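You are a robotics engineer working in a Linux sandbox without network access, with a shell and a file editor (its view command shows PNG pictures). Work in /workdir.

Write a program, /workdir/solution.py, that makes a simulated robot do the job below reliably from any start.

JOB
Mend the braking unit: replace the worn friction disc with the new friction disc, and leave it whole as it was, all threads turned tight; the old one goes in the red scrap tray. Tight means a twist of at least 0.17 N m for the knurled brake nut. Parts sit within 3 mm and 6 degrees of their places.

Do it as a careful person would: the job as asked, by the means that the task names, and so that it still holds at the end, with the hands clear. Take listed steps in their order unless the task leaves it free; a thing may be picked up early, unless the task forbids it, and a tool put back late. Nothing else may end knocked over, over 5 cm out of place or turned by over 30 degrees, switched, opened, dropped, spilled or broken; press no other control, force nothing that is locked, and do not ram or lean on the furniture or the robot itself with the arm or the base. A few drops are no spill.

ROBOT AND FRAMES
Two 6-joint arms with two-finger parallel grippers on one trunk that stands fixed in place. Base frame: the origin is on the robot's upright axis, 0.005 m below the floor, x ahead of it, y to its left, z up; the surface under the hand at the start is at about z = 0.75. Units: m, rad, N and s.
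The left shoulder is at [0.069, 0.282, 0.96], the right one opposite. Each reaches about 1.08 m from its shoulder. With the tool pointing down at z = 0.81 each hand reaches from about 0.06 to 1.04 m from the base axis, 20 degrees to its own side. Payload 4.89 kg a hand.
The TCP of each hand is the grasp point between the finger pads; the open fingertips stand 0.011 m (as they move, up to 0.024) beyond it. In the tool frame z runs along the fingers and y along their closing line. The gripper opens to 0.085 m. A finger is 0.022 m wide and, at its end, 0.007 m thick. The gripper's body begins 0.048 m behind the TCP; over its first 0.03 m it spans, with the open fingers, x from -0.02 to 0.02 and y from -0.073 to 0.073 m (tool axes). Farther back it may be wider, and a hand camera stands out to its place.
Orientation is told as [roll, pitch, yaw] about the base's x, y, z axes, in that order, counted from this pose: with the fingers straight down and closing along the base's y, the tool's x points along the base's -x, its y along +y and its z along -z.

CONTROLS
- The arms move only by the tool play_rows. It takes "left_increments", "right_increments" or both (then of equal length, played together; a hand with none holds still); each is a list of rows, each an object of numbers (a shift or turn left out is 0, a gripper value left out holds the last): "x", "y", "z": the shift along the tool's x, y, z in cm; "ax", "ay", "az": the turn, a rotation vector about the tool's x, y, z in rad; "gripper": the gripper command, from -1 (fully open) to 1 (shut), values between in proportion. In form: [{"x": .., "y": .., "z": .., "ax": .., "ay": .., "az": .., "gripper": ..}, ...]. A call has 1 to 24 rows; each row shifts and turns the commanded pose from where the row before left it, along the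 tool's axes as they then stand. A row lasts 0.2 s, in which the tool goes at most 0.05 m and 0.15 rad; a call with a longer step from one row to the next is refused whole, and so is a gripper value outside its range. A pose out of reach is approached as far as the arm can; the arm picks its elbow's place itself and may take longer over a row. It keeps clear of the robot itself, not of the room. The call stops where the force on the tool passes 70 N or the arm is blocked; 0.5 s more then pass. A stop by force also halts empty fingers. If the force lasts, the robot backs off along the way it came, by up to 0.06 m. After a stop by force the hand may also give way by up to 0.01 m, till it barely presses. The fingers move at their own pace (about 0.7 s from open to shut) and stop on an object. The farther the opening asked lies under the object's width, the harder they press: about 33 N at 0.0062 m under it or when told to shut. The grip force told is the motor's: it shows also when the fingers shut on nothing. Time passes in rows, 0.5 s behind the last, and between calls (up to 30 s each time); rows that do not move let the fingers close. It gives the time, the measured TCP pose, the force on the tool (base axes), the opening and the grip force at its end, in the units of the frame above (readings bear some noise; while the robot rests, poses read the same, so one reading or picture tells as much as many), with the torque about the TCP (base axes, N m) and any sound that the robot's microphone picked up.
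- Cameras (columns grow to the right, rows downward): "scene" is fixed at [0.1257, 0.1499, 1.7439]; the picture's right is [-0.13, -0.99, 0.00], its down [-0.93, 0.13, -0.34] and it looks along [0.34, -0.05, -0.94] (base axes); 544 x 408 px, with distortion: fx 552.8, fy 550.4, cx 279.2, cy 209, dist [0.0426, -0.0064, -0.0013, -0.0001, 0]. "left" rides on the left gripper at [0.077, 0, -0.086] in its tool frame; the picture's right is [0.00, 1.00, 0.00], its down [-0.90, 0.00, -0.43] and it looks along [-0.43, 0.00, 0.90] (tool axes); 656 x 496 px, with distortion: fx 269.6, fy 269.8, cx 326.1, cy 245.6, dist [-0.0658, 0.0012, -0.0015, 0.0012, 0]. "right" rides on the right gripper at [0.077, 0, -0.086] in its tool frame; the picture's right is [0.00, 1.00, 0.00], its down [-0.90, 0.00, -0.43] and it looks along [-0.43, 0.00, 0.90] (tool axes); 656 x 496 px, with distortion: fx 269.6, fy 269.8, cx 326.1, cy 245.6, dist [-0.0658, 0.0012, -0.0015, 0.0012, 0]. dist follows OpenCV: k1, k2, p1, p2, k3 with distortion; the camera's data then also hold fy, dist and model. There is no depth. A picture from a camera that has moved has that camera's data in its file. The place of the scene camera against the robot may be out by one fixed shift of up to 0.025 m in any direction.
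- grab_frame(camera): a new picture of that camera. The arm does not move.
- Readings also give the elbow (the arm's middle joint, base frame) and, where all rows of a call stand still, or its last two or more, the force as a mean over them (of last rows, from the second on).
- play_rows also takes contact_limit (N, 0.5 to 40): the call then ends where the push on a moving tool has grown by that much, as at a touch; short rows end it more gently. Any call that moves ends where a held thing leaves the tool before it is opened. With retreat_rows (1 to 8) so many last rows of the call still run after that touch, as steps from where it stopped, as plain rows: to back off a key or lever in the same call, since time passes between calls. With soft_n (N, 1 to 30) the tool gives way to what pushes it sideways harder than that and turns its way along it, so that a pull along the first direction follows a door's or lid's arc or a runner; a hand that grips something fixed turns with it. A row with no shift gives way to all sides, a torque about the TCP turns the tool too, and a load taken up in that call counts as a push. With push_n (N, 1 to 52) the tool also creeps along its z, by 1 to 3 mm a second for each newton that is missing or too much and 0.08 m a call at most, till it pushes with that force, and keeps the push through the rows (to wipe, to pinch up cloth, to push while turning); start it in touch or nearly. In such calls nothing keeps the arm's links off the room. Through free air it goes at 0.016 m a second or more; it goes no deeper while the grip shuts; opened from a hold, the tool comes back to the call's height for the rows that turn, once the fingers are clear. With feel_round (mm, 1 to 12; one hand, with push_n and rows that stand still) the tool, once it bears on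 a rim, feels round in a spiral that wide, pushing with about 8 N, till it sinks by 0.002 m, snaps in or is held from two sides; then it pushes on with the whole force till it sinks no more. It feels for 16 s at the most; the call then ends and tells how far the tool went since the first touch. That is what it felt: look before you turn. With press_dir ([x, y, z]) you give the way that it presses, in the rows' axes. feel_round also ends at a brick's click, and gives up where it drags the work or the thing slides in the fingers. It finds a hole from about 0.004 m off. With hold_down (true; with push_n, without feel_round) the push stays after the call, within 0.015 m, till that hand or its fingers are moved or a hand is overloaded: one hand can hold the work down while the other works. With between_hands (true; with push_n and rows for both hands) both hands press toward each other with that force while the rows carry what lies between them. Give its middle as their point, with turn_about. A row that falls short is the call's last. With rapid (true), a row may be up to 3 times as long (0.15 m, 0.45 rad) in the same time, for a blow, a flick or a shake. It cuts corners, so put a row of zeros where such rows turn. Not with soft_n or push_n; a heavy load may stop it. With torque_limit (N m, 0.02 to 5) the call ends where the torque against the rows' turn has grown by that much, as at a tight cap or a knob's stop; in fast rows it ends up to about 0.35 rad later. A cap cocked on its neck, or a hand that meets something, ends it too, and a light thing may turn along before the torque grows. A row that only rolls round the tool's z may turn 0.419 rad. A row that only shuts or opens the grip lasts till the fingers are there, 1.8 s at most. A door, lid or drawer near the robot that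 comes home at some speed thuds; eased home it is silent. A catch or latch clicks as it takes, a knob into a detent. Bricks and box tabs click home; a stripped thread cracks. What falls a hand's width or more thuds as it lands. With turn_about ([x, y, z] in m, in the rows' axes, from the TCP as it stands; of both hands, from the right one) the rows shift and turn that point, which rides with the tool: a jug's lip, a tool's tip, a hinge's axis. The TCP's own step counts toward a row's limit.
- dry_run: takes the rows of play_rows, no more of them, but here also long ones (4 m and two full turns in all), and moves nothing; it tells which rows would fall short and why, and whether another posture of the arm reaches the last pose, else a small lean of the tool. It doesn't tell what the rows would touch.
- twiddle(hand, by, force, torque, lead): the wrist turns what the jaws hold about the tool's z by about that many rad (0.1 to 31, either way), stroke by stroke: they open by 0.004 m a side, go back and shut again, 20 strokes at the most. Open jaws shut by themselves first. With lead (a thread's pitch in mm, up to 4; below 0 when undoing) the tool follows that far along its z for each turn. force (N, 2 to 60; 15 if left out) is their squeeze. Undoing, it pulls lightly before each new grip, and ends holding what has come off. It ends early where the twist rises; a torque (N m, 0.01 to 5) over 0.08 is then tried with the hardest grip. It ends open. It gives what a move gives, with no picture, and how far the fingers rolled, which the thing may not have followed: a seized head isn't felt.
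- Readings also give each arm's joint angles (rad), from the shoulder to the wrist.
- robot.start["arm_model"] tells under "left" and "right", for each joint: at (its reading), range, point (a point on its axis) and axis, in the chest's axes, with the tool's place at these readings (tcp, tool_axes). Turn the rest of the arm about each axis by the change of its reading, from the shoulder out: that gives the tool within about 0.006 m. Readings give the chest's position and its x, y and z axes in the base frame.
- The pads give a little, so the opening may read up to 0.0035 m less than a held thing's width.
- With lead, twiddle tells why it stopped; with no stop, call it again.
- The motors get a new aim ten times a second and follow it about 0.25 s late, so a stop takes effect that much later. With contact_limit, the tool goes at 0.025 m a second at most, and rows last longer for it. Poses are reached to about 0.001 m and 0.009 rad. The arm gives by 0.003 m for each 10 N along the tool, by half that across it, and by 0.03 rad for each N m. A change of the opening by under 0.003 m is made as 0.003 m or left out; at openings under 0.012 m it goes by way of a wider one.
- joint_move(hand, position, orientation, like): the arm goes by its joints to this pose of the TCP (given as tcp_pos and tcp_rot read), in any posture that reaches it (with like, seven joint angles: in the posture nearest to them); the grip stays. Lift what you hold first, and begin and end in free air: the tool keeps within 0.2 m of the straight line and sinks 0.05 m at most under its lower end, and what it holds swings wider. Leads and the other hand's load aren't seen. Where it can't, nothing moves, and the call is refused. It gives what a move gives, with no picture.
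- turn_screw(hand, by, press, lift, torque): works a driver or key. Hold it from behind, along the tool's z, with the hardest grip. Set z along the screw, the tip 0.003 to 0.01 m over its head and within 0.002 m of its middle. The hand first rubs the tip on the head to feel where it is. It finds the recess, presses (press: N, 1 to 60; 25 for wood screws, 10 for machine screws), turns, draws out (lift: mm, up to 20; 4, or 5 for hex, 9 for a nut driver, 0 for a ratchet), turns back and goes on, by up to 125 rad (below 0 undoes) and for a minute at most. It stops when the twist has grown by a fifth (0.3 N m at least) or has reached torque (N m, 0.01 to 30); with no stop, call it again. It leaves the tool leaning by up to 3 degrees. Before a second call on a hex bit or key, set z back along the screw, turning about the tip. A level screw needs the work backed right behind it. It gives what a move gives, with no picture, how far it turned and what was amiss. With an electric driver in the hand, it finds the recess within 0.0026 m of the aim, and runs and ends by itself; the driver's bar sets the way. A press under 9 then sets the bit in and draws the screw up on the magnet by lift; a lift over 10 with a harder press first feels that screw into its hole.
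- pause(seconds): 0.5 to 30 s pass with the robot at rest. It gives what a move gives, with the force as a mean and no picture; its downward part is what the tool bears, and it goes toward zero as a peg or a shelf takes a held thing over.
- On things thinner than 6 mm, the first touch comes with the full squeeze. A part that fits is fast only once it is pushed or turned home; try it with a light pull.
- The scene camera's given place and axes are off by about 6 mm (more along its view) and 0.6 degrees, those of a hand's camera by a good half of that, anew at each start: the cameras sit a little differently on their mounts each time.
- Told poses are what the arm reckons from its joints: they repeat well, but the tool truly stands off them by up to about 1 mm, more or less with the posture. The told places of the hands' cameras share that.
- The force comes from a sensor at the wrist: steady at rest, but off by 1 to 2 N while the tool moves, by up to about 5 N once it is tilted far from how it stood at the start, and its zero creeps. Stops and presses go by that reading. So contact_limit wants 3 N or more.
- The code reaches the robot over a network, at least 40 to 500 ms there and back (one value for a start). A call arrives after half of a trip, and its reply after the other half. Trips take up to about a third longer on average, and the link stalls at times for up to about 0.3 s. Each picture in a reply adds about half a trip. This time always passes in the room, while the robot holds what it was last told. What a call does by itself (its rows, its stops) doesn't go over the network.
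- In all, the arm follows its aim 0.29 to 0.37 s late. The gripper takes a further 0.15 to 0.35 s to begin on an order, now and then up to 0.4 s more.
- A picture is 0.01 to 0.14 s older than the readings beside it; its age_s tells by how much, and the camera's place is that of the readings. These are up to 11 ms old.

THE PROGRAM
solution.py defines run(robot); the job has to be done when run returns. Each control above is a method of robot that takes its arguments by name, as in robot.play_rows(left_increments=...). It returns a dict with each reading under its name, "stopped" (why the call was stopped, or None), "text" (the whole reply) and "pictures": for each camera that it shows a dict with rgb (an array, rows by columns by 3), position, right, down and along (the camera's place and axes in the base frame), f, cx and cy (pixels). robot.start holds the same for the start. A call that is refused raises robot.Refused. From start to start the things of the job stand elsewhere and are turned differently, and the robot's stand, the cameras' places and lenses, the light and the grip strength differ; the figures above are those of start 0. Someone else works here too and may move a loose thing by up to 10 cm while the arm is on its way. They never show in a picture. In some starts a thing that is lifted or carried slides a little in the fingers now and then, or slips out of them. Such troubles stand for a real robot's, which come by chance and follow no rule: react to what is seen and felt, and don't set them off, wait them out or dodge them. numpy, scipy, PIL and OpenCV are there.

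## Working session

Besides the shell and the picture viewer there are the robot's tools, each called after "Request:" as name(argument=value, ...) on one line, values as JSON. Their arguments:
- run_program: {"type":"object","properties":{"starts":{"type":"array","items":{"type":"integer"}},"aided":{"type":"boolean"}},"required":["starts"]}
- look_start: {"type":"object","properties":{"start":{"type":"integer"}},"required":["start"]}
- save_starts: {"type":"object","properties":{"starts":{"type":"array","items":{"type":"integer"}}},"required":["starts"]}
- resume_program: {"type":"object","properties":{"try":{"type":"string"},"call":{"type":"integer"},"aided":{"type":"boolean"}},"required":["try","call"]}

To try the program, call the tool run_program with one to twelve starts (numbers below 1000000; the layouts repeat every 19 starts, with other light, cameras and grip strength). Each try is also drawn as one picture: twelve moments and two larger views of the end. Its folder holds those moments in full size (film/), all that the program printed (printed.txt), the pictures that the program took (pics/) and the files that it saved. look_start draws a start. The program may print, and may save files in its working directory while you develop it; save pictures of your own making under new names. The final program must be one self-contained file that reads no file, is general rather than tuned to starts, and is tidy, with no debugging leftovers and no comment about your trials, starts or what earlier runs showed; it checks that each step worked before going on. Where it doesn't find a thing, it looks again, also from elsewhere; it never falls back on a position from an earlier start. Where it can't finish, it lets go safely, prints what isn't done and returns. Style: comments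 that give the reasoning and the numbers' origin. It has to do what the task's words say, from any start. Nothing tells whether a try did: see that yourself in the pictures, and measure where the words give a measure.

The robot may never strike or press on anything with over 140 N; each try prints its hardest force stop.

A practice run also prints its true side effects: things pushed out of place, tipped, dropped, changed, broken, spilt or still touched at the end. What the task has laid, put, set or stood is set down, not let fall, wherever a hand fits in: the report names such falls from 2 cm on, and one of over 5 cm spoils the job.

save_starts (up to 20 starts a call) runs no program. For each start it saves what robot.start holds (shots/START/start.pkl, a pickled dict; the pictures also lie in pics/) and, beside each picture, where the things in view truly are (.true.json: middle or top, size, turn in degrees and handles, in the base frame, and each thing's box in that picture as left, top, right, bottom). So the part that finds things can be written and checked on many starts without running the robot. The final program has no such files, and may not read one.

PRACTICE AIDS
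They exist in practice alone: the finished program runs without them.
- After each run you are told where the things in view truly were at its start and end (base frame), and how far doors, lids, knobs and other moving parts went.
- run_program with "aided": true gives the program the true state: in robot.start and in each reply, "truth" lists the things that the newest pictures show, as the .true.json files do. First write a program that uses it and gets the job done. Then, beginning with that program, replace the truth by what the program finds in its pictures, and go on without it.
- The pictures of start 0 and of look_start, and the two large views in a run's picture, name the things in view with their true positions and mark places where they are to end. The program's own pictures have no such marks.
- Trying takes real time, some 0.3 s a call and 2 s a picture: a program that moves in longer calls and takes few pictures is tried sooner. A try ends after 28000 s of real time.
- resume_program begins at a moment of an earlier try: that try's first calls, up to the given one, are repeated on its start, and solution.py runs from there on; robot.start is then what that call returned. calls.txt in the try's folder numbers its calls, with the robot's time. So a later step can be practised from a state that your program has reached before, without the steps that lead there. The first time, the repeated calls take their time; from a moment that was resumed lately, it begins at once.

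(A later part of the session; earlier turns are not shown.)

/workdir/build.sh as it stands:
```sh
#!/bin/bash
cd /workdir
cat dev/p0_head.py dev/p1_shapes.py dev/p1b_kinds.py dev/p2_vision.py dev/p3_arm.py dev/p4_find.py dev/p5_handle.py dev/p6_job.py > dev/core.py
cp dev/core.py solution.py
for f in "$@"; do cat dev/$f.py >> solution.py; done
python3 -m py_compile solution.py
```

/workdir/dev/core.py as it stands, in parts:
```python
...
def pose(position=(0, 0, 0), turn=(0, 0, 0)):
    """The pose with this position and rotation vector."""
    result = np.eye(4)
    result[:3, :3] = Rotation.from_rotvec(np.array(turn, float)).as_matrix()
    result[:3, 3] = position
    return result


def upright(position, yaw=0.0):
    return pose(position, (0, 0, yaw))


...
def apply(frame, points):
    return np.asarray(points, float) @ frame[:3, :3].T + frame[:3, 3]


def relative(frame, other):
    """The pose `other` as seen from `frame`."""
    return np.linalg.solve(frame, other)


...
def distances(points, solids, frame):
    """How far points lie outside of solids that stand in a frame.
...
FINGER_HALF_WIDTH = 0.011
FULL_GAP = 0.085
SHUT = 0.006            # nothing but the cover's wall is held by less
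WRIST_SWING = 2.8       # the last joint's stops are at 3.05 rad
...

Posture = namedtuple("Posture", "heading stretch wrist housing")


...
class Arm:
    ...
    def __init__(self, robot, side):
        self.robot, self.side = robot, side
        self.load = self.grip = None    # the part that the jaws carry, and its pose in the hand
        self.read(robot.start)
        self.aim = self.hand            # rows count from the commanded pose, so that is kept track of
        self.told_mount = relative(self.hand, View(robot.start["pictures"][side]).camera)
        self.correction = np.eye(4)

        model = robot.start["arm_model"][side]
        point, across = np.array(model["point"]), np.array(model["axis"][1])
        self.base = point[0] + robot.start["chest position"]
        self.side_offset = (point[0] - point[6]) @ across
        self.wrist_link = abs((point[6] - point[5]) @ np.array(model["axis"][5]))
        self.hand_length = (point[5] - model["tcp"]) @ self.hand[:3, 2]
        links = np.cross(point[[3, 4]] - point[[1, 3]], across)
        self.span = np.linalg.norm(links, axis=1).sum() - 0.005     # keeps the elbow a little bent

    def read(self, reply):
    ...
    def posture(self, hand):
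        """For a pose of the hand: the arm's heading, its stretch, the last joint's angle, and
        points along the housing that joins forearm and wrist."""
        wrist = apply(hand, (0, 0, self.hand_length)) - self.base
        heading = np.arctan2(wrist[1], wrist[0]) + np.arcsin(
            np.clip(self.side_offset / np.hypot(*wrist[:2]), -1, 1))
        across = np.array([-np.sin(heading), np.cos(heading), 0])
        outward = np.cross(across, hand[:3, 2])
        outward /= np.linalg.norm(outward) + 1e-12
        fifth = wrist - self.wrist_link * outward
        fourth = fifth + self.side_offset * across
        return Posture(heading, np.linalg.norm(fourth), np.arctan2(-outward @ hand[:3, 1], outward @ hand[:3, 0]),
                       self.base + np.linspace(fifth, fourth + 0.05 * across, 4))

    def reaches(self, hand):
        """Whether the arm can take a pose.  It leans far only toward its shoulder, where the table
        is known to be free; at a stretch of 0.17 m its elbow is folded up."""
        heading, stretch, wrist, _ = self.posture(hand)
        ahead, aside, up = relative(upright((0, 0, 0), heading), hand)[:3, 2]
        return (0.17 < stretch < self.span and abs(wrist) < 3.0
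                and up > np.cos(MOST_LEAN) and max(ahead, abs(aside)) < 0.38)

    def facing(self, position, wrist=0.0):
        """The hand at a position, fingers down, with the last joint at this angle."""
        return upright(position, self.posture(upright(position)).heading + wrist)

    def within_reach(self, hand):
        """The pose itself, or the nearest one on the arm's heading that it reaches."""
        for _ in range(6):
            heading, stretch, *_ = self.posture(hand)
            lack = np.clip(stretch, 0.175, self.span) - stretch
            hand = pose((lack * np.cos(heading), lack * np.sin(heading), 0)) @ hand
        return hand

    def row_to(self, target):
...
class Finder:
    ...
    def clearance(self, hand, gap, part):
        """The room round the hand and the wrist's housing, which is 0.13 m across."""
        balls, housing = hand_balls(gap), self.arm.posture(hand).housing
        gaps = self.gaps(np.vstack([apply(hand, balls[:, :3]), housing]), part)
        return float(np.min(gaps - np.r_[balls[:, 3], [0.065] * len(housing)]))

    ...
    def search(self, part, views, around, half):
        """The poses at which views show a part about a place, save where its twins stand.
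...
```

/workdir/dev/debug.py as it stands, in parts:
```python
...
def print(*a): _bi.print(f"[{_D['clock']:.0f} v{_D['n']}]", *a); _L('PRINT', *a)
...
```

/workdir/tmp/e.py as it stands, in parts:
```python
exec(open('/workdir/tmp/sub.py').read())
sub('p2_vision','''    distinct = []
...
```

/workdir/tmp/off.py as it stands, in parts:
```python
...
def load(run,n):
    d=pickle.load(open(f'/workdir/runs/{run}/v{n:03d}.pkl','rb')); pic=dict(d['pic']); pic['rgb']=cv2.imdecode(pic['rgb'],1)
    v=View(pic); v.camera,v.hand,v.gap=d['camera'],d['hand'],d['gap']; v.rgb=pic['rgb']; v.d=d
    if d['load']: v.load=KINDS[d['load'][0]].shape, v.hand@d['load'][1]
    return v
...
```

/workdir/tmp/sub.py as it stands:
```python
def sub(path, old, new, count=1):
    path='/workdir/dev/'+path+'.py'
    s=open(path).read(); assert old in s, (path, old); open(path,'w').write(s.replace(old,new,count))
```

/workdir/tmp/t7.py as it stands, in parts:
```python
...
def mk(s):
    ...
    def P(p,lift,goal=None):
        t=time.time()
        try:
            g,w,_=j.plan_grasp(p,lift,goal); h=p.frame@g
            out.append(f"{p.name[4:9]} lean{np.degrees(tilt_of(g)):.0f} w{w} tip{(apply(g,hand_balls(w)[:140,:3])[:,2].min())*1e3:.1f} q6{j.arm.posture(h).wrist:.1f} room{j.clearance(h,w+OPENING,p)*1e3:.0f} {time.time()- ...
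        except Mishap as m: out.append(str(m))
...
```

```bash
cd /workdir && cat > tmp/t33.py <<'E'
__name__='x'
exec(open('/workdir/tmp/t7.py').read())
import re, collections
j,_=mk(0); arm=j.arm
S=pickle.load(open('/workdir/runs/022_start58/sweeps.pkl','rb'))
print(collections.Counter((re.search(r'\(row \d+: (.*?);',t) or [0,t[:40]])[1] for *_,t in S))
for az,z,lean,wrist,hs,t in S:
    m=re.search(r'row ([\d, ]+)\(row (\d+): (.*?);',t)
    if not m: continue
    rows=[int(x) for x in m.group(1).split(',')]
    h=hs[rows[0]-1]; P=arm.posture(h)
    if wrist==0: print('az %.1f z %.2f lean %.2f w %.1f'%(az,z,lean,wrist),rows[0],len(rows),m.group(3)[-16:],np.round(h[:3,3],2),'str %.3f head %.2f'%(P.stretch,P.heading),np.round(P.housing[[0,-1]],2).tolist(),arm.reaches(h))
E
python3 tmp/t33.py
```

```text
Counter({"the arm would meet the robot's body": 251, 'every row is in reach': 34, 'the arm would meet the other arm': 23})
az -1.4 z 0.77 lean 0.00 w 0.0 1 24 et the other arm [ 0.2  -0.37  0.77] str 0.691 head -1.23 [[0.16, -0.27, 1.01], [0.34, -0.21, 1.01]] True
az -1.4 z 0.77 lean 0.40 w 0.0 1 24 et the other arm [ 0.2  -0.37  0.77] str 0.643 head -1.23 [[0.15, -0.23, 0.99], [0.32, -0.17, 0.99]] True
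az -1.4 z 0.77 lean 0.65 w 0.0 1 24 et the other arm [ 0.2  -0.37  0.77] str 0.617 head -1.23 [[0.14, -0.21, 0.97], [0.31, -0.14, 0.97]] True
az -1.4 z 0.77 lean 0.80 w 0.0 1 24 et the other arm [ 0.2  -0.37  0.77] str 0.602 head -1.23 [[0.13, -0.19, 0.95], [0.31, -0.13, 0.95]] True
az -1.4 z 0.77 lean 0.92 w 0.0 1 24 et the other arm [ 0.2  -0.37  0.77] str 0.592 head -1.23 [[0.13, -0.18, 0.94], [0.3, -0.12, 0.94]] True
az -1.4 z 0.86 lean 0.65 w 0.0 1 19 et the other arm [ 0.2  -0.37  0.86] str 0.624 head -1.23 [[0.14, -0.21, 1.06], [0.31, -0.14, 1.06]] True
az -1.4 z 0.86 lean 0.92 w 0.0 1 18 et the other arm [ 0.2  -0.37  0.86] str 0.596 head -1.23 [[0.13, -0.18, 1.03], [0.3, -0.12, 1.03]] True
az -1.4 z 0.92 lean 0.00 w 0.0 1 16 et the other arm [ 0.2  -0.37  0.92] str 0.718 head -1.23 [[0.16, -0.27, 1.16], [0.34, -0.21, 1.16]] True
az -1.4 z 0.92 lean 0.80 w 0.0 1 22 et the other arm [ 0.2  -0.37  0.92] str 0.619 head -1.23 [[0.13, -0.19, 1.1], [0.31, -0.13, 1.1]] True
az -1.4 z 1.07 lean 0.00 w 0.0 1 24 et the other arm [ 0.2  -0.37  1.07] str 0.774 head -1.23 [[0.16, -0.27, 1.31], [0.34, -0.21, 1.31]] True
az -1.4 z 1.07 lean 0.80 w 0.0 1 24 et the other arm [ 0.2  -0.37  1.07] str 0.670 head -1.23 [[0.13, -0.19, 1.25], [0.31, -0.13, 1.25]] True
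az -1.2 z 0.77 lean 0.00 w 0.0 15 10 the robot's body [0.21 0.03 0.77] str 0.298 head -0.87 [[0.15, 0.11, 1.01], [0.29, 0.23, 1.01]] True
az -1.2 z 0.77 lean 0.40 w 0.0 15 10 the robot's body [ 0.23 -0.01  0.77] str 0.257 head -0.91 [[0.11, 0.14, 0.95], [0.26, 0.25, 0.95]] True
az -1.2 z 0.77 lean 0.65 w 0.0 14 11 the robot's body [ 0.25 -0.06  0.77] str 0.279 head -0.94 [[0.11, 0.12, 0.9], [0.26, 0.23, 0.9]] True
az -1.2 z 0.77 lean 0.80 w 0.0 14 11 the robot's body [ 0.25 -0.08  0.77] str 0.288 head -0.95 [[0.11, 0.12, 0.87], [0.26, 0.23, 0.87]] True
az -1.2 z 0.77 lean 0.92 w 0.0 4 21 the robot's body [ 0.33 -0.29  0.77] str 0.508 head -1.02 [[0.2, -0.07, 0.84], [0.36, 0.03, 0.84]] False
az -1.2 z 0.86 lean 0.65 w 0.0 20 5 the robot's body [0.2  0.07 0.86] str 0.128 head -0.83 [[0.04, 0.24, 0.99], [0.18, 0.36, 0.99]] False
az -1.2 z 0.86 lean 0.92 w 0.0 21 4 the robot's body [0.2  0.05 0.86] str 0.125 head -0.86 [[0.04, 0.24, 0.93], [0.18, 0.36, 0.93]] False
az -1.2 z 0.92 lean 0.00 w 0.0 23 2 the robot's body [0.13 0.25 0.92] str 0.203 head -0.36 [[0.03, 0.29, 1.16], [0.1, 0.46, 1.16]] True
az -1.2 z 0.92 lean 0.80 w 0.0 20 5 the robot's body [0.2  0.05 0.92] str 0.144 head -0.86 [[0.05, 0.23, 1.02], [0.18, 0.35, 1.02]] False
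az -1.0 z 0.77 lean 0.00 w 0.0 20 5 the robot's body [0.2  0.19 0.77] str 0.142 head -0.48 [[0.12, 0.24, 1.01], [0.2, 0.4, 1.01]] False
az -1.0 z 0.77 lean 0.40 w 0.0 19 6 the robot's body [0.25 0.12 0.77] str 0.147 head -0.62 [[0.1, 0.23, 0.95], [0.21, 0.38, 0.95]] False
az -1.0 z 0.77 lean 0.65 w 0.0 19 6 the robot's body [0.28 0.08 0.77] str 0.160 head -0.66 [[0.1, 0.22, 0.9], [0.21, 0.37, 0.9]] False
az -1.0 z 0.77 lean 0.80 w 0.0 19 6 the robot's body [0.29 0.07 0.77] str 0.182 head -0.68 [[0.1, 0.22, 0.87], [0.21, 0.36, 0.87]] True
az -1.0 z 0.77 lean 0.92 w 0.0 12 13 the robot's body [ 0.38 -0.07  0.77] str 0.342 head -0.77 [[0.2, 0.1, 0.84], [0.32, 0.23, 0.84]] False
az -1.0 z 0.86 lean 0.65 w 0.0 20 5 the robot's body [0.26 0.1  0.86] str 0.128 head -0.63 [[0.08, 0.24, 0.99], [0.19, 0.39, 0.99]] False
az -1.0 z 0.86 lean 0.92 w 0.0 21 4 the robot's body [0.27 0.09 0.86] str 0.125 head -0.66 [[0.07, 0.24, 0.93], [0.19, 0.39, 0.93]] False
az -1.0 z 0.92 lean 0.00 w 0.0 23 2 the robot's body [0.16 0.27 0.92] str 0.203 head -0.16 [[0.06, 0.28, 1.16], [0.09, 0.47, 1.16]] True
az -1.0 z 0.92 lean 0.80 w 0.0 20 5 the robot's body [0.28 0.08 0.92] str 0.144 head -0.66 [[0.08, 0.23, 1.02], [0.2, 0.38, 1.02]] False
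az -0.8 z 0.77 lean 0.00 w 0.0 12 13 the robot's body [0.24 0.23 0.77] str 0.138 head -0.27 [[0.15, 0.26, 1.01], [0.2, 0.43, 1.01]] False
az -0.8 z 0.77 lean 0.40 w 0.0 13 12 the robot's body [0.31 0.17 0.77] str 0.142 head -0.41 [[0.14, 0.24, 0.95], [0.21, 0.41, 0.95]] False
az -0.8 z 0.77 lean 0.65 w 0.0 16 9 the robot's body [0.32 0.15 0.77] str 0.142 head -0.44 [[0.12, 0.24, 0.9], [0.2, 0.41, 0.9]] False
az -0.8 z 0.77 lean 0.80 w 0.0 16 9 the robot's body [0.35 0.12 0.77] str 0.176 head -0.47 [[0.13, 0.23, 0.87], [0.22, 0.4, 0.87]] True
az -0.8 z 0.77 lean 0.92 w 0.0 11 14 the robot's body [0.42 0.05 0.77] str 0.271 head -0.54 [[0.2, 0.18, 0.84], [0.29, 0.34, 0.84]] False
az -0.8 z 0.86 lean 0.65 w 0.0 15 10 the robot's body [0.33 0.14 0.86] str 0.146 head -0.45 [[0.13, 0.24, 0.99], [0.21, 0.4, 0.99]] False
az -0.8 z 0.86 lean 0.92 w 0.0 19 6 the robot's body [0.34 0.13 0.86] str 0.131 head -0.46 [[0.11, 0.24, 0.93], [0.2, 0.41, 0.93]] False
az -0.8 z 0.92 lean 0.00 w 0.0 18 7 the robot's body [0.2  0.27 0.92] str 0.210 head -0.10 [[0.1, 0.28, 1.16], [0.12, 0.46, 1.16]] True
az -0.8 z 0.92 lean 0.80 w 0.0 17 8 the robot's body [0.34 0.13 0.92] str 0.147 head -0.46 [[0.12, 0.24, 1.02], [0.2, 0.4, 1.02]] False
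az -0.6 z 0.77 lean 0.00 w 0.0 12 13 the robot's body [0.28 0.27 0.77] str 0.138 head -0.07 [[0.18, 0.28, 1.01], [0.19, 0.46, 1.01]] False
az -0.6 z 0.77 lean 0.40 w 0.0 13 12 the robot's body [0.35 0.22 0.77] str 0.142 head -0.21 [[0.17, 0.26, 0.95], [0.21, 0.44, 0.95]] False
az -0.6 z 0.77 lean 0.65 w 0.0 16 9 the robot's body [0.37 0.21 0.77] str 0.142 head -0.24 [[0.15, 0.26, 0.9], [0.2, 0.44, 0.9]] False
az -0.6 z 0.77 lean 0.80 w 0.0 16 9 the robot's body [0.4  0.19 0.77] str 0.176 head -0.27 [[0.17, 0.25, 0.87], [0.22, 0.43, 0.87]] True
az -0.6 z 0.77 lean 0.92 w 0.0 15 10 the robot's body [0.44 0.16 0.77] str 0.221 head -0.30 [[0.2, 0.24, 0.84], [0.25, 0.41, 0.84]] False
az -0.6 z 0.86 lean 0.65 w 0.0 15 10 the robot's body [0.38 0.2  0.86] str 0.146 head -0.25 [[0.16, 0.25, 0.99], [0.21, 0.43, 0.99]] False
az -0.6 z 0.86 lean 0.92 w 0.0 19 6 the robot's body [0.39 0.19 0.86] str 0.131 head -0.26 [[0.15, 0.26, 0.93], [0.2, 0.44, 0.93]] False
az -0.6 z 0.92 lean 0.00 w 0.0 18 7 the robot's body [0.23 0.3  0.92] str 0.210 head 0.10 [[0.13, 0.29, 1.16], [0.11, 0.48, 1.16]] True
az -0.6 z 0.92 lean 0.80 w 0.0 17 8 the robot's body [0.39 0.19 0.92] str 0.147 head -0.26 [[0.16, 0.26, 1.02], [0.2, 0.43, 1.02]] False
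az -0.4 z 0.77 lean 0.00 w 0.0 12 13 the robot's body [0.3  0.32 0.77] str 0.138 head 0.13 [[0.2, 0.3, 1.01], [0.18, 0.49, 1.01]] False
az -0.4 z 0.77 lean 0.40 w 0.0 13 12 the robot's body [0.39 0.28 0.77] str 0.142 head -0.01 [[0.2, 0.28, 0.95], [0.2, 0.47, 0.95]] False
az -0.4 z 0.77 lean 0.65 w 0.0 16 9 the robot's body [0.41 0.27 0.77] str 0.142 head -0.04 [[0.18, 0.28, 0.9], [0.19, 0.46, 0.9]] False
az -0.4 z 0.77 lean 0.80 w 0.0 16 9 the robot's body [0.44 0.26 0.77] str 0.176 head -0.07 [[0.2, 0.28, 0.87], [0.21, 0.46, 0.87]] True
az -0.4 z 0.77 lean 0.92 w 0.0 17 8 the robot's body [0.46 0.25 0.77] str 0.198 head -0.08 [[0.2, 0.27, 0.84], [0.22, 0.46, 0.84]] False
az -0.4 z 0.86 lean 0.65 w 0.0 15 10 the robot's body [0.42 0.27 0.86] str 0.146 head -0.05 [[0.2, 0.28, 0.99], [0.21, 0.46, 0.99]] False
az -0.4 z 0.86 lean 0.92 w 0.0 19 6 the robot's body [0.43 0.26 0.86] str 0.131 head -0.06 [[0.18, 0.28, 0.93], [0.19, 0.46, 0.93]] False
az -0.4 z 0.92 lean 0.00 w 0.0 18 7 the robot's body [0.25 0.34 0.92] str 0.210 head 0.30 [[0.16, 0.31, 1.16], [0.1, 0.49, 1.16]] True
az -0.4 z 0.92 lean 0.80 w 0.0 17 8 the robot's body [0.43 0.26 0.92] str 0.147 head -0.06 [[0.19, 0.28, 1.02], [0.2, 0.46, 1.02]] False
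az -0.4 z 1.07 lean 0.00 w 0.0 24 1 the robot's body [0.2  0.36 1.07] str 0.354 head 0.70 [[0.12, 0.3, 1.31], [0.0, 0.44, 1.31]] True
az -0.2 z 0.77 lean 0.00 w 0.0 12 13 the robot's body [0.32 0.37 0.77] str 0.138 head 0.33 [[0.22, 0.33, 1.01], [0.16, 0.51, 1.01]] False
az -0.2 z 0.77 lean 0.40 w 0.0 13 12 the robot's body [0.41 0.35 0.77] str 0.142 head 0.19 [[0.22, 0.31, 0.95], [0.19, 0.5, 0.95]] False
az -0.2 z 0.77 lean 0.65 w 0.0 15 10 the robot's body [0.44 0.34 0.77] str 0.154 head 0.15 [[0.22, 0.31, 0.9], [0.19, 0.49, 0.9]] False
az -0.2 z 0.77 lean 0.80 w 0.0 16 9 the robot's body [0.47 0.34 0.77] str 0.176 head 0.13 [[0.23, 0.31, 0.87], [0.2, 0.49, 0.87]] True
az -0.2 z 0.77 lean 0.92 w 0.0 17 8 the robot's body [0.48 0.33 0.77] str 0.198 head 0.12 [[0.23, 0.31, 0.84], [0.21, 0.49, 0.84]] False
az -0.2 z 0.86 lean 0.65 w 0.0 15 10 the robot's body [0.44 0.34 0.86] str 0.146 head 0.15 [[0.22, 0.31, 0.99], [0.19, 0.49, 0.99]] False
az -0.2 z 0.86 lean 0.92 w 0.0 19 6 the robot's body [0.45 0.34 0.86] str 0.131 head 0.14 [[0.2, 0.3, 0.93], [0.18, 0.49, 0.93]] False
az -0.2 z 0.92 lean 0.00 w 0.0 18 7 the robot's body [0.26 0.38 0.92] str 0.210 head 0.50 [[0.18, 0.33, 1.16], [0.09, 0.49, 1.16]] True
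az -0.2 z 0.92 lean 0.80 w 0.0 17 8 the robot's body [0.45 0.34 0.92] str 0.147 head 0.14 [[0.21, 0.31, 1.02], [0.19, 0.49, 1.02]] False
az -0.2 z 1.07 lean 0.00 w 0.0 21 4 the robot's body [0.24 0.38 1.07] str 0.353 head 0.65 [[0.16, 0.32, 1.31], [0.04, 0.47, 1.31]] True
az -0.0 z 0.77 lean 0.00 w 0.0 12 13 the robot's body [0.32 0.42 0.77] str 0.138 head 0.53 [[0.24, 0.37, 1.01], [0.15, 0.53, 1.01]] False
az -0.0 z 0.77 lean 0.40 w 0.0 13 12 the robot's body [0.42 0.42 0.77] str 0.142 head 0.39 [[0.24, 0.35, 0.95], [0.17, 0.52, 0.95]] False
az -0.0 z 0.77 lean 0.65 w 0.0 16 9 the robot's body [0.44 0.42 0.77] str 0.142 head 0.36 [[0.23, 0.34, 0.9], [0.16, 0.51, 0.9]] False
az -0.0 z 0.77 lean 0.80 w 0.0 16 9 the robot's body [0.48 0.42 0.77] str 0.176 head 0.33 [[0.25, 0.34, 0.87], [0.19, 0.52, 0.87]] True
az -0.0 z 0.77 lean 0.92 w 0.0 17 8 the robot's body [0.49 0.42 0.77] str 0.198 head 0.32 [[0.25, 0.34, 0.84], [0.19, 0.52, 0.84]] False
az -0.0 z 0.86 lean 0.65 w 0.0 15 10 the robot's body [0.45 0.42 0.86] str 0.146 head 0.35 [[0.24, 0.34, 0.99], [0.18, 0.52, 0.99]] False
az -0.0 z 0.86 lean 0.92 w 0.0 19 6 the robot's body [0.46 0.42 0.86] str 0.131 head 0.34 [[0.22, 0.34, 0.93], [0.16, 0.51, 0.93]] False
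az -0.0 z 0.92 lean 0.00 w 0.0 18 7 the robot's body [0.27 0.42 0.92] str 0.210 head 0.70 [[0.19, 0.36, 1.16], [0.07, 0.5, 1.16]] True
az -0.0 z 0.92 lean 0.80 w 0.0 17 8 the robot's body [0.46 0.42 0.92] str 0.147 head 0.34 [[0.23, 0.34, 1.02], [0.17, 0.51, 1.02]] False
az -0.0 z 1.07 lean 0.00 w 0.0 19 6 the robot's body [0.26 0.42 1.07] str 0.355 head 0.74 [[0.18, 0.35, 1.31], [0.06, 0.49, 1.31]] True
az 0.2 z 0.77 lean 0.00 w 0.0 12 13 the robot's body [0.32 0.47 0.77] str 0.138 head 0.73 [[0.24, 0.41, 1.01], [0.12, 0.54, 1.01]] False
az 0.2 z 0.77 lean 0.40 w 0.0 13 12 the robot's body [0.41 0.49 0.77] str 0.142 head 0.59 [[0.25, 0.39, 0.95], [0.15, 0.54, 0.95]] False
az 0.2 z 0.77 lean 0.65 w 0.0 16 9 the robot's body [0.43 0.5  0.77] str 0.142 head 0.56 [[0.24, 0.38, 0.9], [0.14, 0.53, 0.9]] False
az 0.2 z 0.77 lean 0.80 w 0.0 16 9 the robot's body [0.47 0.5  0.77] str 0.176 head 0.53 [[0.26, 0.38, 0.87], [0.16, 0.54, 0.87]] True
az 0.2 z 0.77 lean 0.92 w 0.0 16 9 the robot's body [0.5  0.51 0.77] str 0.210 head 0.51 [[0.27, 0.39, 0.84], [0.18, 0.55, 0.84]] False
az 0.2 z 0.86 lean 0.65 w 0.0 15 10 the robot's body [0.44 0.5  0.86] str 0.146 head 0.55 [[0.25, 0.38, 0.99], [0.16, 0.54, 0.99]] False
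az 0.2 z 0.86 lean 0.92 w 0.0 19 6 the robot's body [0.45 0.5  0.86] str 0.131 head 0.54 [[0.24, 0.37, 0.93], [0.14, 0.53, 0.93]] False
az 0.2 z 0.92 lean 0.00 w 0.0 18 7 the robot's body [0.26 0.46 0.92] str 0.210 head 0.90 [[0.2, 0.38, 1.16], [0.06, 0.5, 1.16]] True
az 0.2 z 0.92 lean 0.80 w 0.0 17 8 the robot's body [0.45 0.5  0.92] str 0.147 head 0.54 [[0.25, 0.37, 1.02], [0.15, 0.53, 1.02]] False
az 0.2 z 1.07 lean 0.00 w 0.0 20 5 the robot's body [0.24 0.46 1.07] str 0.354 head 0.99 [[0.19, 0.37, 1.31], [0.04, 0.47, 1.31]] True
az 0.2 z 1.07 lean 0.80 w 0.0 24 1 the robot's body [0.36 0.48 1.07] str 0.210 head 0.65 [[0.17, 0.33, 1.17], [0.06, 0.48, 1.17]] True
az 0.4 z 0.77 lean 0.00 w 0.0 12 13 the robot's body [0.3  0.52 0.77] str 0.138 head 0.93 [[0.24, 0.44, 1.01], [0.1, 0.55, 1.01]] False
az 0.4 z 0.77 lean 0.40 w 0.0 13 12 the robot's body [0.39 0.56 0.77] str 0.142 head 0.79 [[0.26, 0.43, 0.95], [0.13, 0.56, 0.95]] False
az 0.4 z 0.77 lean 0.65 w 0.0 16 9 the robot's body [0.41 0.57 0.77] str 0.142 head 0.76 [[0.25, 0.41, 0.9], [0.12, 0.55, 0.9]] False
az 0.4 z 0.77 lean 0.80 w 0.0 16 9 the robot's body [0.44 0.58 0.77] str 0.176 head 0.73 [[0.26, 0.42, 0.87], [0.14, 0.56, 0.87]] True
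az 0.4 z 0.77 lean 0.92 w 0.0 15 10 the robot's body [0.48 0.6  0.77] str 0.221 head 0.70 [[0.29, 0.44, 0.84], [0.17, 0.58, 0.84]] False
az 0.4 z 0.86 lean 0.65 w 0.0 15 10 the robot's body [0.42 0.57 0.86] str 0.146 head 0.75 [[0.26, 0.42, 0.99], [0.13, 0.55, 0.99]] False
az 0.4 z 0.86 lean 0.92 w 0.0 19 6 the robot's body [0.43 0.58 0.86] str 0.131 head 0.74 [[0.24, 0.41, 0.93], [0.12, 0.54, 0.93]] False
az 0.4 z 0.92 lean 0.00 w 0.0 18 7 the robot's body [0.25 0.5  0.92] str 0.210 head 1.10 [[0.21, 0.41, 1.16], [0.04, 0.49, 1.16]] True
az 0.4 z 0.92 lean 0.80 w 0.0 17 8 the robot's body [0.43 0.58 0.92] str 0.147 head 0.74 [[0.25, 0.41, 1.02], [0.13, 0.55, 1.02]] False
az 0.4 z 1.07 lean 0.00 w 0.0 20 5 the robot's body [0.23 0.49 1.07] str 0.354 head 1.19 [[0.2, 0.4, 1.31], [0.03, 0.47, 1.31]] True
az 0.4 z 1.07 lean 0.80 w 0.0 23 2 the robot's body [0.36 0.55 1.07] str 0.213 head 0.83 [[0.19, 0.37, 1.17], [0.06, 0.49, 1.17]] True
az 0.6 z 0.77 lean 0.00 w 0.0 12 13 the robot's body [0.28 0.57 0.77] str 0.138 head 1.13 [[0.24, 0.48, 1.01], [0.07, 0.56, 1.01]] False
az 0.6 z 0.77 lean 0.40 w 0.0 13 12 the robot's body [0.35 0.62 0.77] str 0.142 head 0.99 [[0.25, 0.46, 0.95], [0.1, 0.57, 0.95]] False
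az 0.6 z 0.77 lean 0.65 w 0.0 15 10 the robot's body [0.38 0.64 0.77] str 0.154 head 0.95 [[0.25, 0.46, 0.9], [0.1, 0.57, 0.9]] False
az 0.6 z 0.77 lean 0.80 w 0.0 14 11 the robot's body [0.42 0.67 0.77] str 0.201 head 0.91 [[0.28, 0.48, 0.87], [0.13, 0.59, 0.87]] True
az 0.6 z 0.77 lean 0.92 w 0.0 13 12 the robot's body [0.46 0.69 0.77] str 0.246 head 0.88 [[0.3, 0.5, 0.84], [0.16, 0.62, 0.84]] False
az 0.6 z 0.86 lean 0.65 w 0.0 15 10 the robot's body [0.38 0.64 0.86] str 0.146 head 0.95 [[0.25, 0.46, 0.99], [0.1, 0.57, 0.99]] False
az 0.6 z 0.86 lean 0.92 w 0.0 19 6 the robot's body [0.39 0.65 0.86] str 0.131 head 0.94 [[0.24, 0.44, 0.93], [0.09, 0.55, 0.93]] False
az 0.6 z 0.92 lean 0.00 w 0.0 19 6 the robot's body [0.22 0.53 0.92] str 0.207 head 1.34 [[0.2, 0.43, 1.16], [0.02, 0.48, 1.16]] True
az 0.6 z 0.92 lean 0.80 w 0.0 17 8 the robot's body [0.39 0.65 0.92] str 0.147 head 0.94 [[0.25, 0.45, 1.02], [0.1, 0.56, 1.02]] False
az 0.6 z 1.07 lean 0.80 w 0.0 24 1 the robot's body [0.32 0.6  1.07] str 0.210 head 1.05 [[0.19, 0.38, 1.17], [0.03, 0.48, 1.17]] True
az 0.8 z 0.77 lean 0.00 w 0.0 12 13 the robot's body [0.24 0.61 0.77] str 0.138 head 1.33 [[0.22, 0.51, 1.01], [0.04, 0.56, 1.01]] False
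az 0.8 z 0.77 lean 0.40 w 0.0 13 12 the robot's body [0.31 0.67 0.77] str 0.142 head 1.19 [[0.24, 0.5, 0.95], [0.07, 0.57, 0.95]] False
az 0.8 z 0.77 lean 0.65 w 0.0 15 10 the robot's body [0.33 0.7  0.77] str 0.154 head 1.15 [[0.24, 0.5, 0.9], [0.07, 0.57, 0.9]] False
az 0.8 z 0.77 lean 0.80 w 0.0 15 10 the robot's body [0.36 0.73 0.77] str 0.188 head 1.12 [[0.25, 0.51, 0.87], [0.09, 0.59, 0.87]] True
az 0.8 z 0.77 lean 0.92 w 0.0 13 12 the robot's body [0.4  0.77 0.77] str 0.246 head 1.08 [[0.28, 0.54, 0.84], [0.12, 0.63, 0.84]] False
az 0.8 z 0.86 lean 0.65 w 0.0 15 10 the robot's body [0.33 0.7  0.86] str 0.146 head 1.15 [[0.24, 0.5, 0.99], [0.07, 0.57, 0.99]] False
az 0.8 z 0.86 lean 0.92 w 0.0 19 6 the robot's body [0.34 0.71 0.86] str 0.131 head 1.14 [[0.23, 0.48, 0.93], [0.07, 0.56, 0.93]] False
az 0.8 z 0.92 lean 0.00 w 0.0 19 6 the robot's body [0.2  0.56 0.92] str 0.207 head 1.54 [[0.2, 0.46, 1.16], [0.01, 0.47, 1.16]] True
az 0.8 z 0.92 lean 0.80 w 0.0 17 8 the robot's body [0.34 0.71 0.92] str 0.147 head 1.14 [[0.24, 0.49, 1.02], [0.07, 0.56, 1.02]] False
az 0.8 z 1.07 lean 0.80 w 0.0 24 1 the robot's body [0.28 0.64 1.07] str 0.210 head 1.25 [[0.2, 0.41, 1.17], [0.02, 0.47, 1.17]] True
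az 1.0 z 0.77 lean 0.00 w 0.0 12 13 the robot's body [0.2  0.64 0.77] str 0.138 head 1.53 [[0.2, 0.54, 1.01], [0.02, 0.55, 1.01]] False
az 1.0 z 0.77 lean 0.40 w 0.0 13 12 the robot's body [0.25 0.72 0.77] str 0.142 head 1.39 [[0.22, 0.54, 0.95], [0.04, 0.57, 0.95]] False
az 1.0 z 0.77 lean 0.65 w 0.0 15 10 the robot's body [0.27 0.75 0.77] str 0.154 head 1.35 [[0.22, 0.53, 0.9], [0.04, 0.57, 0.9]] False
az 1.0 z 0.77 lean 0.80 w 0.0 16 9 the robot's body [0.28 0.77 0.77] str 0.176 head 1.33 [[0.23, 0.53, 0.87], [0.05, 0.58, 0.87]] True
az 1.0 z 0.77 lean 0.92 w 0.0 15 10 the robot's body [0.31 0.81 0.77] str 0.221 head 1.30 [[0.24, 0.56, 0.84], [0.06, 0.61, 0.84]] False
az 1.0 z 0.86 lean 0.65 w 0.0 15 10 the robot's body [0.27 0.75 0.86] str 0.146 head 1.35 [[0.22, 0.53, 0.99], [0.04, 0.57, 0.99]] False
az 1.0 z 0.86 lean 0.92 w 0.0 19 6 the robot's body [0.28 0.76 0.86] str 0.131 head 1.34 [[0.22, 0.51, 0.93], [0.04, 0.55, 0.93]] False
az 1.0 z 0.92 lean 0.00 w 0.0 18 7 the robot's body [0.17 0.59 0.92] str 0.210 head 1.70 [[0.19, 0.5, 1.16], [0.0, 0.47, 1.16]] True
az 1.0 z 0.92 lean 0.80 w 0.0 17 8 the robot's body [0.28 0.76 0.92] str 0.147 head 1.34 [[0.22, 0.52, 1.02], [0.04, 0.56, 1.02]] False
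az 1.2 z 0.77 lean 0.00 w 0.0 12 13 the robot's body [0.16 0.67 0.77] str 0.138 head 1.73 [[0.17, 0.57, 1.01], [-0.01, 0.54, 1.01]] False
az 1.2 z 0.77 lean 0.40 w 0.0 13 12 the robot's body [0.19 0.75 0.77] str 0.142 head 1.59 [[0.19, 0.56, 0.95], [0.01, 0.56, 0.95]] False
az 1.2 z 0.77 lean 0.65 w 0.0 15 10 the robot's body [0.2  0.79 0.77] str 0.154 head 1.55 [[0.2, 0.56, 0.9], [0.01, 0.56, 0.9]] False
az 1.2 z 0.77 lean 0.80 w 0.0 16 9 the robot's body [0.21 0.81 0.77] str 0.176 head 1.53 [[0.2, 0.56, 0.87], [0.02, 0.57, 0.87]] True
az 1.2 z 0.77 lean 0.92 w 0.0 15 10 the robot's body [0.23 0.85 0.77] str 0.221 head 1.50 [[0.21, 0.59, 0.84], [0.02, 0.61, 0.84]] False
az 1.2 z 0.86 lean 0.65 w 0.0 15 10 the robot's body [0.2  0.79 0.86] str 0.146 head 1.55 [[0.2, 0.56, 0.99], [0.01, 0.56, 0.99]] False
az 1.2 z 0.86 lean 0.92 w 0.0 19 6 the robot's body [0.21 0.8  0.86] str 0.131 head 1.54 [[0.2, 0.54, 0.93], [0.01, 0.55, 0.93]] False
az 1.2 z 0.92 lean 0.00 w 0.0 18 7 the robot's body [0.14 0.61 0.92] str 0.210 head 1.90 [[0.17, 0.52, 1.16], [-0.01, 0.46, 1.16]] True
az 1.2 z 0.92 lean 0.80 w 0.0 17 8 the robot's body [0.21 0.79 0.92] str 0.147 head 1.54 [[0.2, 0.55, 1.02], [0.01, 0.56, 1.02]] False
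```

```bash
cd /workdir && cat > tmp/t34.py <<'E'
__name__='x'
exec(open('/workdir/tmp/t7.py').read())
for s in range(19):
    j,T=mk(s); o=[]
    for n in ('braking unit','red scrap tray','new friction disc'):
        if n in T:
            c=np.array(T[n]['centre']); P=j.arm.posture(j.arm.facing(c)); o.append('%s %s r %.2f h %.2f'%(n[:5],c[:2],np.linalg.norm((c-j.arm.base)[:2]),P.heading))
    print(s,' | '.join(o), j.table)
E
python3 tmp/t34.py; grep -n "posture(" dev/p[456]*.py | cut -c1-170
```

```text
0 braki [0.454 0.14 ] r 0.48 h -0.34 | red s [ 0.586 -0.145] r 0.77 h -0.65 | new f [0.424 0.449] r 0.37 h 0.46 0.75
1 braki [0.401 0.357] r 0.35 h 0.21 | red s [ 0.565 -0.04 ] r 0.68 h -0.54 | new f [0.441 0.567] r 0.41 h 0.70 0.743
2 braki [0.666 0.091] r 0.69 h -0.30 | red s [ 0.602 -0.14 ] r 0.78 h -0.63 | new f [0.863 0.327] r 0.81 h 0.05 0.754
3 braki [0.732 0.141] r 0.73 h -0.21 | red s [ 0.617 -0.187] r 0.82 h -0.66 | new f [0.829 0.314] r 0.78 h 0.04 0.742
4 braki [0.441 0.107] r 0.49 h -0.41 | red s [ 0.541 -0.203] r 0.79 h -0.74 | new f [0.568 0.371] r 0.51 h 0.17 0.751
5 braki [0.47 0.04] r 0.56 h -0.51 | red s [ 0.537 -0.295] r 0.86 h -0.83 | new f [0.582 0.281] r 0.54 h -0.01 0.742
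6 braki [0.735 0.148] r 0.73 h -0.20 | red s [ 0.635 -0.174] r 0.83 h -0.64 | new f [0.732 0.4  ] r 0.67 h 0.17 0.741
7 braki [0.47 0.11] r 0.51 h -0.38 | red s [ 0.532 -0.15 ] r 0.74 h -0.70 | new f [0.53  0.404] r 0.47 h 0.26 0.75
8 braki [0.898 0.172] r 0.87 h -0.13 | red s [ 0.737 -0.184] r 0.91 h -0.58 | new f [1.108 0.232] r 1.06 h -0.05 0.747
9 braki [0.719 0.079] r 0.74 h -0.30 | new f [0.75  0.492] r 0.69 h 0.30 0.751
10 braki [0.399 0.305] r 0.36 h 0.06 | red s [ 0.568 -0.11 ] r 0.73 h -0.62 | new f [0.512 0.495] r 0.46 h 0.46 0.748
11 braki [0.673 0.13 ] r 0.68 h -0.24 | red s [ 0.794 -0.17 ] r 0.94 h -0.53 | new f [0.788 0.408] r 0.73 h 0.17 0.735
12 braki [0.833 0.14 ] r 0.82 h -0.18 | new f [0.932 0.484] r 0.87 h 0.23 0.74
13 braki [0.671 0.086] r 0.70 h -0.31 | red s [ 0.631 -0.134] r 0.80 h -0.60 | new f [0.97  0.362] r 0.91 h 0.08 0.737
14 braki [0.633 0.184] r 0.62 h -0.17 | red s [ 0.719 -0.223] r 0.92 h -0.63 | new f [0.628 0.355] r 0.57 h 0.12 0.754
15 braki [0.643 0.119] r 0.66 h -0.27 | red s [ 0.674 -0.156] r 0.84 h -0.59 | new f [0.845 0.34 ] r 0.79 h 0.07 0.742
16 braki [0.493 0.166] r 0.50 h -0.26 | red s [ 0.59 -0.19] r 0.81 h -0.69 | new f [0.751 0.409] r 0.69 h 0.18 0.748
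17 braki [0.374 0.056] r 0.48 h -0.58 | red s [ 0.534 -0.205] r 0.78 h -0.75 | new f [0.436 0.394] r 0.38 h 0.29 0.754
18 braki [0.885 0.162] r 0.86 h -0.15 | red s [ 0.615 -0.197] r 0.83 h -0.68 | new f [1.066 0.261] r 1.02 h -0.02 0.746
dev/p4_find.py:89:        balls, housing = hand_balls(gap), self.arm.posture(hand).housing
dev/p5_handle.py:112:                        effort = max(abs(self.arm.posture(hand).wrist) + 3 * tilt_of(hand) for hand in hands)
dev/p5_handle.py:214:                return min(hands, key=lambda hand: abs(arm.posture(hand).wrist))
dev/p6_job.py:200:            efforts = [abs(arm.posture(hand).wrist) + 10 * (not arm.reaches(hand)) for hand in hands]
```

```bash
cd /workdir && cp -r dev dev_bak21 && cat > tmp/ed1.py <<'E'
exec(open('/workdir/tmp/sub.py').read())
sub('p3_arm','''Posture = namedtuple("Posture", "heading stretch wrist housing")
''','''# Where the left arm would meet the robot itself, as dry_run tells it, with 20 mm or more to spare.
NEAREST = 0.16          # the forearm's end, out from the shoulder's axis
RIGHTMOST = -1.05       # the arm's heading, short of the right upper arm
TRUNK = [(0, 0, 0, -1, -0.15, (0.15, 0.56))]    # in the chest's frame

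Posture = namedtuple("Posture", "heading radius stretch wrist housing")
''')
sub('p3_arm','''        self.base = point[0] + robot.start["chest position"]
''','''        self.chest = pose(robot.start["chest position"])
        self.base = apply(self.chest, point[0])
''')
sub('p3_arm','''        """For a pose of the hand: the arm's heading, its stretch, the last joint's angle, and
        points along the housing that joins forearm and wrist."""''','''        """For a pose of the hand: the arm's heading, how far the forearm ends from the shoulder's axis
        and from the shoulder, the last joint's angle, and points along the wrist's housing."""''')
sub('p3_arm','''        return Posture(heading, np.linalg.norm(fourth), np.arctan2(-outward @ hand[:3, 1], outward @ hand[:3, 0]),
                       self.base + np.linspace(fifth, fourth + 0.05 * across, 4))
''','''        return Posture(heading, fourth[0] * across[1] - fourth[1] * across[0], np.linalg.norm(fourth),
                       np.arctan2(-outward @ hand[:3, 1], outward @ hand[:3, 0]),
                       self.base + np.linspace(fifth, fourth + 0.05 * across, 4))
''')
sub('p3_arm','''        """Whether the arm can take a pose.  It leans far only toward its shoulder, where the table
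        is known to be free; at a stretch of 0.17 m its elbow is folded up."""
        heading, stretch, wrist, _ = self.posture(hand)
        ahead, aside, up = relative(upright((0, 0, 0), heading), hand)[:3, 2]
        return (0.17 < stretch < self.span and abs(wrist) < 3.0
                and up > np.cos(MOST_LEAN) and max(ahead, abs(aside)) < 0.38)
''','''        """Whether the arm can take a pose.  It leans far only toward its shoulder, over known table."""
        heading, radius, stretch, wrist, housing = self.posture(hand)
        ahead, aside, up = relative(upright((0, 0, 0), heading), hand)[:3, 2]
        return (heading > RIGHTMOST and radius > NEAREST and stretch < self.span and abs(wrist) < 3.0
                and up > np.cos(MOST_LEAN) and max(ahead, abs(aside)) < 0.38
                and distances(housing, TRUNK, self.chest).min() > HOUSING_RADIUS + 0.02)
''')
sub('p3_arm','''        """The pose itself, or the nearest one on the arm's heading that it reaches."""
        for _ in range(6):
            heading, stretch, *_ = self.posture(hand)
            lack = np.clip(stretch, 0.175, self.span) - stretch
            hand = pose((lack * np.cos(heading), lack * np.sin(heading), 0)) @ hand
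        return hand
''','''        """The pose itself, or a near one at its height that the arm reaches."""
        for _ in range(6):
            heading, radius, stretch, *_ = self.posture(hand)
            lack = max(NEAREST - radius, 0) - max(stretch - self.span, 0)
            hand = pose((lack * np.cos(heading), lack * np.sin(heading), 0)) @ hand
        return upright(self.base, max(RIGHTMOST - heading, 0)) @ pose(-self.base) @ hand
''')
sub('p3_arm','''FULL_GAP = 0.085
''','''HOUSING_RADIUS = 0.065  # of the wrist, where it joins the forearm
FULL_GAP = 0.085
''')
sub('p4_find','''        """The room round the hand and the wrist's housing, which is 0.13 m across."""''','''        """The room round the hand and the wrist's housing."""''')
sub('p4_find','[0.065] * len(housing)','[HOUSING_RADIUS] * len(housing)')
E
python3 tmp/ed1.py && ./build.sh && cat > tmp/t33.py <<'E'
__name__='x'
exec(open('/workdir/tmp/t7.py').read())
import re, collections
j,_=mk(0); arm=j.arm
MOST_LEAN=0.93
S=pickle.load(open('/workdir/runs/022_start58/sweeps.pkl','rb')); c=collections.Counter()
for az,z,lean,wrist,hs,t in S:
    m=re.search(r'row ([\d, ]+)\(row (\d+): (.*?);',t)
    rows=[int(x) for x in m.group(1).split(',')] if m else []
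    for i,h in enumerate(hs):
        r=arm.reaches(h); c[(i+1 in rows, bool(r))]+=1
        if r and i+1 in rows:
            P=arm.posture(h)
            print('az %.1f z %.2f lean %.2f w %.1f'%(az,z,lean,wrist),i+1,rows[0],m.group(3)[-16:],np.round(h[:3,3],2),'rad %.3f head %.2f'%(P.radius,P.heading),np.round(P.housing[[0,-1]],2).tolist())
print(c)
E
python3 tmp/t33.py | tail -30; head -5 tmp/off.py
```

```text
az -1.2 z 0.77 lean 0.00 w 0.0 17 15 the robot's body [0.19 0.09 0.77] rad 0.231 head -0.81 [[0.12, 0.16, 1.01], [0.25, 0.29, 1.01]]
az -1.2 z 0.77 lean 0.00 w 0.0 18 15 the robot's body [0.18 0.11 0.77] rad 0.199 head -0.78 [[0.11, 0.19, 1.01], [0.24, 0.32, 1.01]]
az -1.2 z 0.77 lean 0.00 w 0.0 19 15 the robot's body [0.17 0.14 0.77] rad 0.166 head -0.73 [[0.09, 0.21, 1.01], [0.22, 0.35, 1.01]]
az -1.2 z 0.77 lean 0.00 w 2.8 14 14 the robot's body [0.22 0.   0.77] rad 0.325 head -0.89 [[0.16, 0.08, 1.01], [0.3, 0.2, 1.01]]
az -1.2 z 0.77 lean 0.00 w 2.8 15 14 the robot's body [0.21 0.03 0.77] rad 0.294 head -0.87 [[0.15, 0.11, 1.01], [0.29, 0.23, 1.01]]
az -1.2 z 0.77 lean 0.00 w 2.8 16 14 the robot's body [0.2  0.06 0.77] rad 0.262 head -0.85 [[0.13, 0.13, 1.01], [0.27, 0.26, 1.01]]
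az -1.2 z 0.77 lean 0.00 w 2.8 17 14 the robot's body [0.19 0.09 0.77] rad 0.231 head -0.81 [[0.12, 0.16, 1.01], [0.25, 0.29, 1.01]]
az -1.2 z 0.77 lean 0.00 w 2.8 18 14 the robot's body [0.18 0.11 0.77] rad 0.199 head -0.78 [[0.11, 0.19, 1.01], [0.24, 0.32, 1.01]]
az -1.2 z 0.77 lean 0.00 w 2.8 19 14 the robot's body [0.17 0.14 0.77] rad 0.166 head -0.73 [[0.09, 0.21, 1.01], [0.22, 0.35, 1.01]]
az -1.2 z 0.77 lean 0.40 w 0.0 15 15 the robot's body [ 0.23 -0.01  0.77] rad 0.257 head -0.91 [[0.11, 0.14, 0.95], [0.26, 0.25, 0.95]]
az -1.2 z 0.77 lean 0.40 w 0.0 16 15 the robot's body [0.22 0.01 0.77] rad 0.230 head -0.89 [[0.1, 0.16, 0.95], [0.24, 0.27, 0.95]]
az -1.2 z 0.77 lean 0.40 w 0.0 17 15 the robot's body [0.21 0.04 0.77] rad 0.203 head -0.87 [[0.09, 0.18, 0.95], [0.23, 0.3, 0.95]]
az -1.2 z 0.77 lean 0.40 w 0.0 18 15 the robot's body [0.2  0.06 0.77] rad 0.175 head -0.84 [[0.08, 0.2, 0.95], [0.21, 0.32, 0.95]]
az -1.2 z 0.77 lean 0.40 w 2.8 14 14 the robot's body [ 0.24 -0.04  0.77] rad 0.284 head -0.92 [[0.12, 0.11, 0.95], [0.27, 0.22, 0.95]]
az -1.2 z 0.77 lean 0.40 w 2.8 15 14 the robot's body [ 0.23 -0.01  0.77] rad 0.257 head -0.91 [[0.11, 0.14, 0.95], [0.26, 0.25, 0.95]]
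az -1.2 z 0.77 lean 0.40 w 2.8 16 14 the robot's body [0.22 0.01 0.77] rad 0.230 head -0.89 [[0.1, 0.16, 0.95], [0.24, 0.27, 0.95]]
az -1.2 z 0.77 lean 0.40 w 2.8 17 14 the robot's body [0.21 0.04 0.77] rad 0.203 head -0.87 [[0.09, 0.18, 0.95], [0.23, 0.3, 0.95]]
az -1.2 z 0.77 lean 0.40 w 2.8 18 14 the robot's body [0.2  0.06 0.77] rad 0.175 head -0.84 [[0.08, 0.2, 0.95], [0.21, 0.32, 0.95]]
az -1.2 z 0.77 lean 0.65 w 0.0 14 14 the robot's body [ 0.25 -0.06  0.77] rad 0.272 head -0.94 [[0.11, 0.12, 0.9], [0.26, 0.23, 0.9]]
az -1.2 z 0.77 lean 0.65 w 0.0 15 14 the robot's body [ 0.24 -0.04  0.77] rad 0.248 head -0.92 [[0.1, 0.14, 0.9], [0.25, 0.25, 0.9]]
az -1.2 z 0.77 lean 0.65 w 0.0 16 14 the robot's body [ 0.23 -0.02  0.77] rad 0.223 head -0.91 [[0.09, 0.16, 0.9], [0.24, 0.27, 0.9]]
az -1.2 z 0.77 lean 0.65 w 0.0 17 14 the robot's body [0.22 0.   0.77] rad 0.199 head -0.89 [[0.08, 0.18, 0.9], [0.22, 0.3, 0.9]]
az -1.2 z 0.77 lean 0.65 w 0.0 18 14 the robot's body [0.21 0.03 0.77] rad 0.174 head -0.88 [[0.07, 0.2, 0.9], [0.21, 0.32, 0.9]]
az -1.2 z 0.77 lean 0.65 w 2.8 14 14 the robot's body [ 0.25 -0.06  0.77] rad 0.272 head -0.94 [[0.11, 0.12, 0.9], [0.26, 0.23, 0.9]]
az -1.2 z 0.77 lean 0.65 w 2.8 15 14 the robot's body [ 0.24 -0.04  0.77] rad 0.248 head -0.92 [[0.1, 0.14, 0.9], [0.25, 0.25, 0.9]]
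az -1.2 z 0.77 lean 0.65 w 2.8 16 14 the robot's body [ 0.23 -0.02  0.77] rad 0.223 head -0.91 [[0.09, 0.16, 0.9], [0.24, 0.27, 0.9]]
az -1.2 z 0.77 lean 0.65 w 2.8 17 14 the robot's body [0.22 0.   0.77] rad 0.199 head -0.89 [[0.08, 0.18, 0.9], [0.22, 0.3, 0.9]]
az -1.2 z 0.77 lean 0.65 w 2.8 18 14 the robot's body [0.21 0.03 0.77] rad 0.174 head -0.88 [[0.07, 0.2, 0.9], [0.21, 0.32, 0.9]]
az -1.2 z 0.86 lean 0.92 w 2.8 1 1 et the other arm [ 0.35 -0.33  0.86] rad 0.592 head -1.03 [[0.25, -0.16, 1.03], [0.41, -0.06, 1.03]]
Counter({(False, True): 2969, (True, False): 2584, (False, False): 1788, (True, True): 51})
import sys,pickle,cv2,numpy as np,glob
sys.path.insert(0,'/workdir/dev')
from core import *
import core
np.set_printoptions(precision=4,suppress=True,linewidth=200)
```

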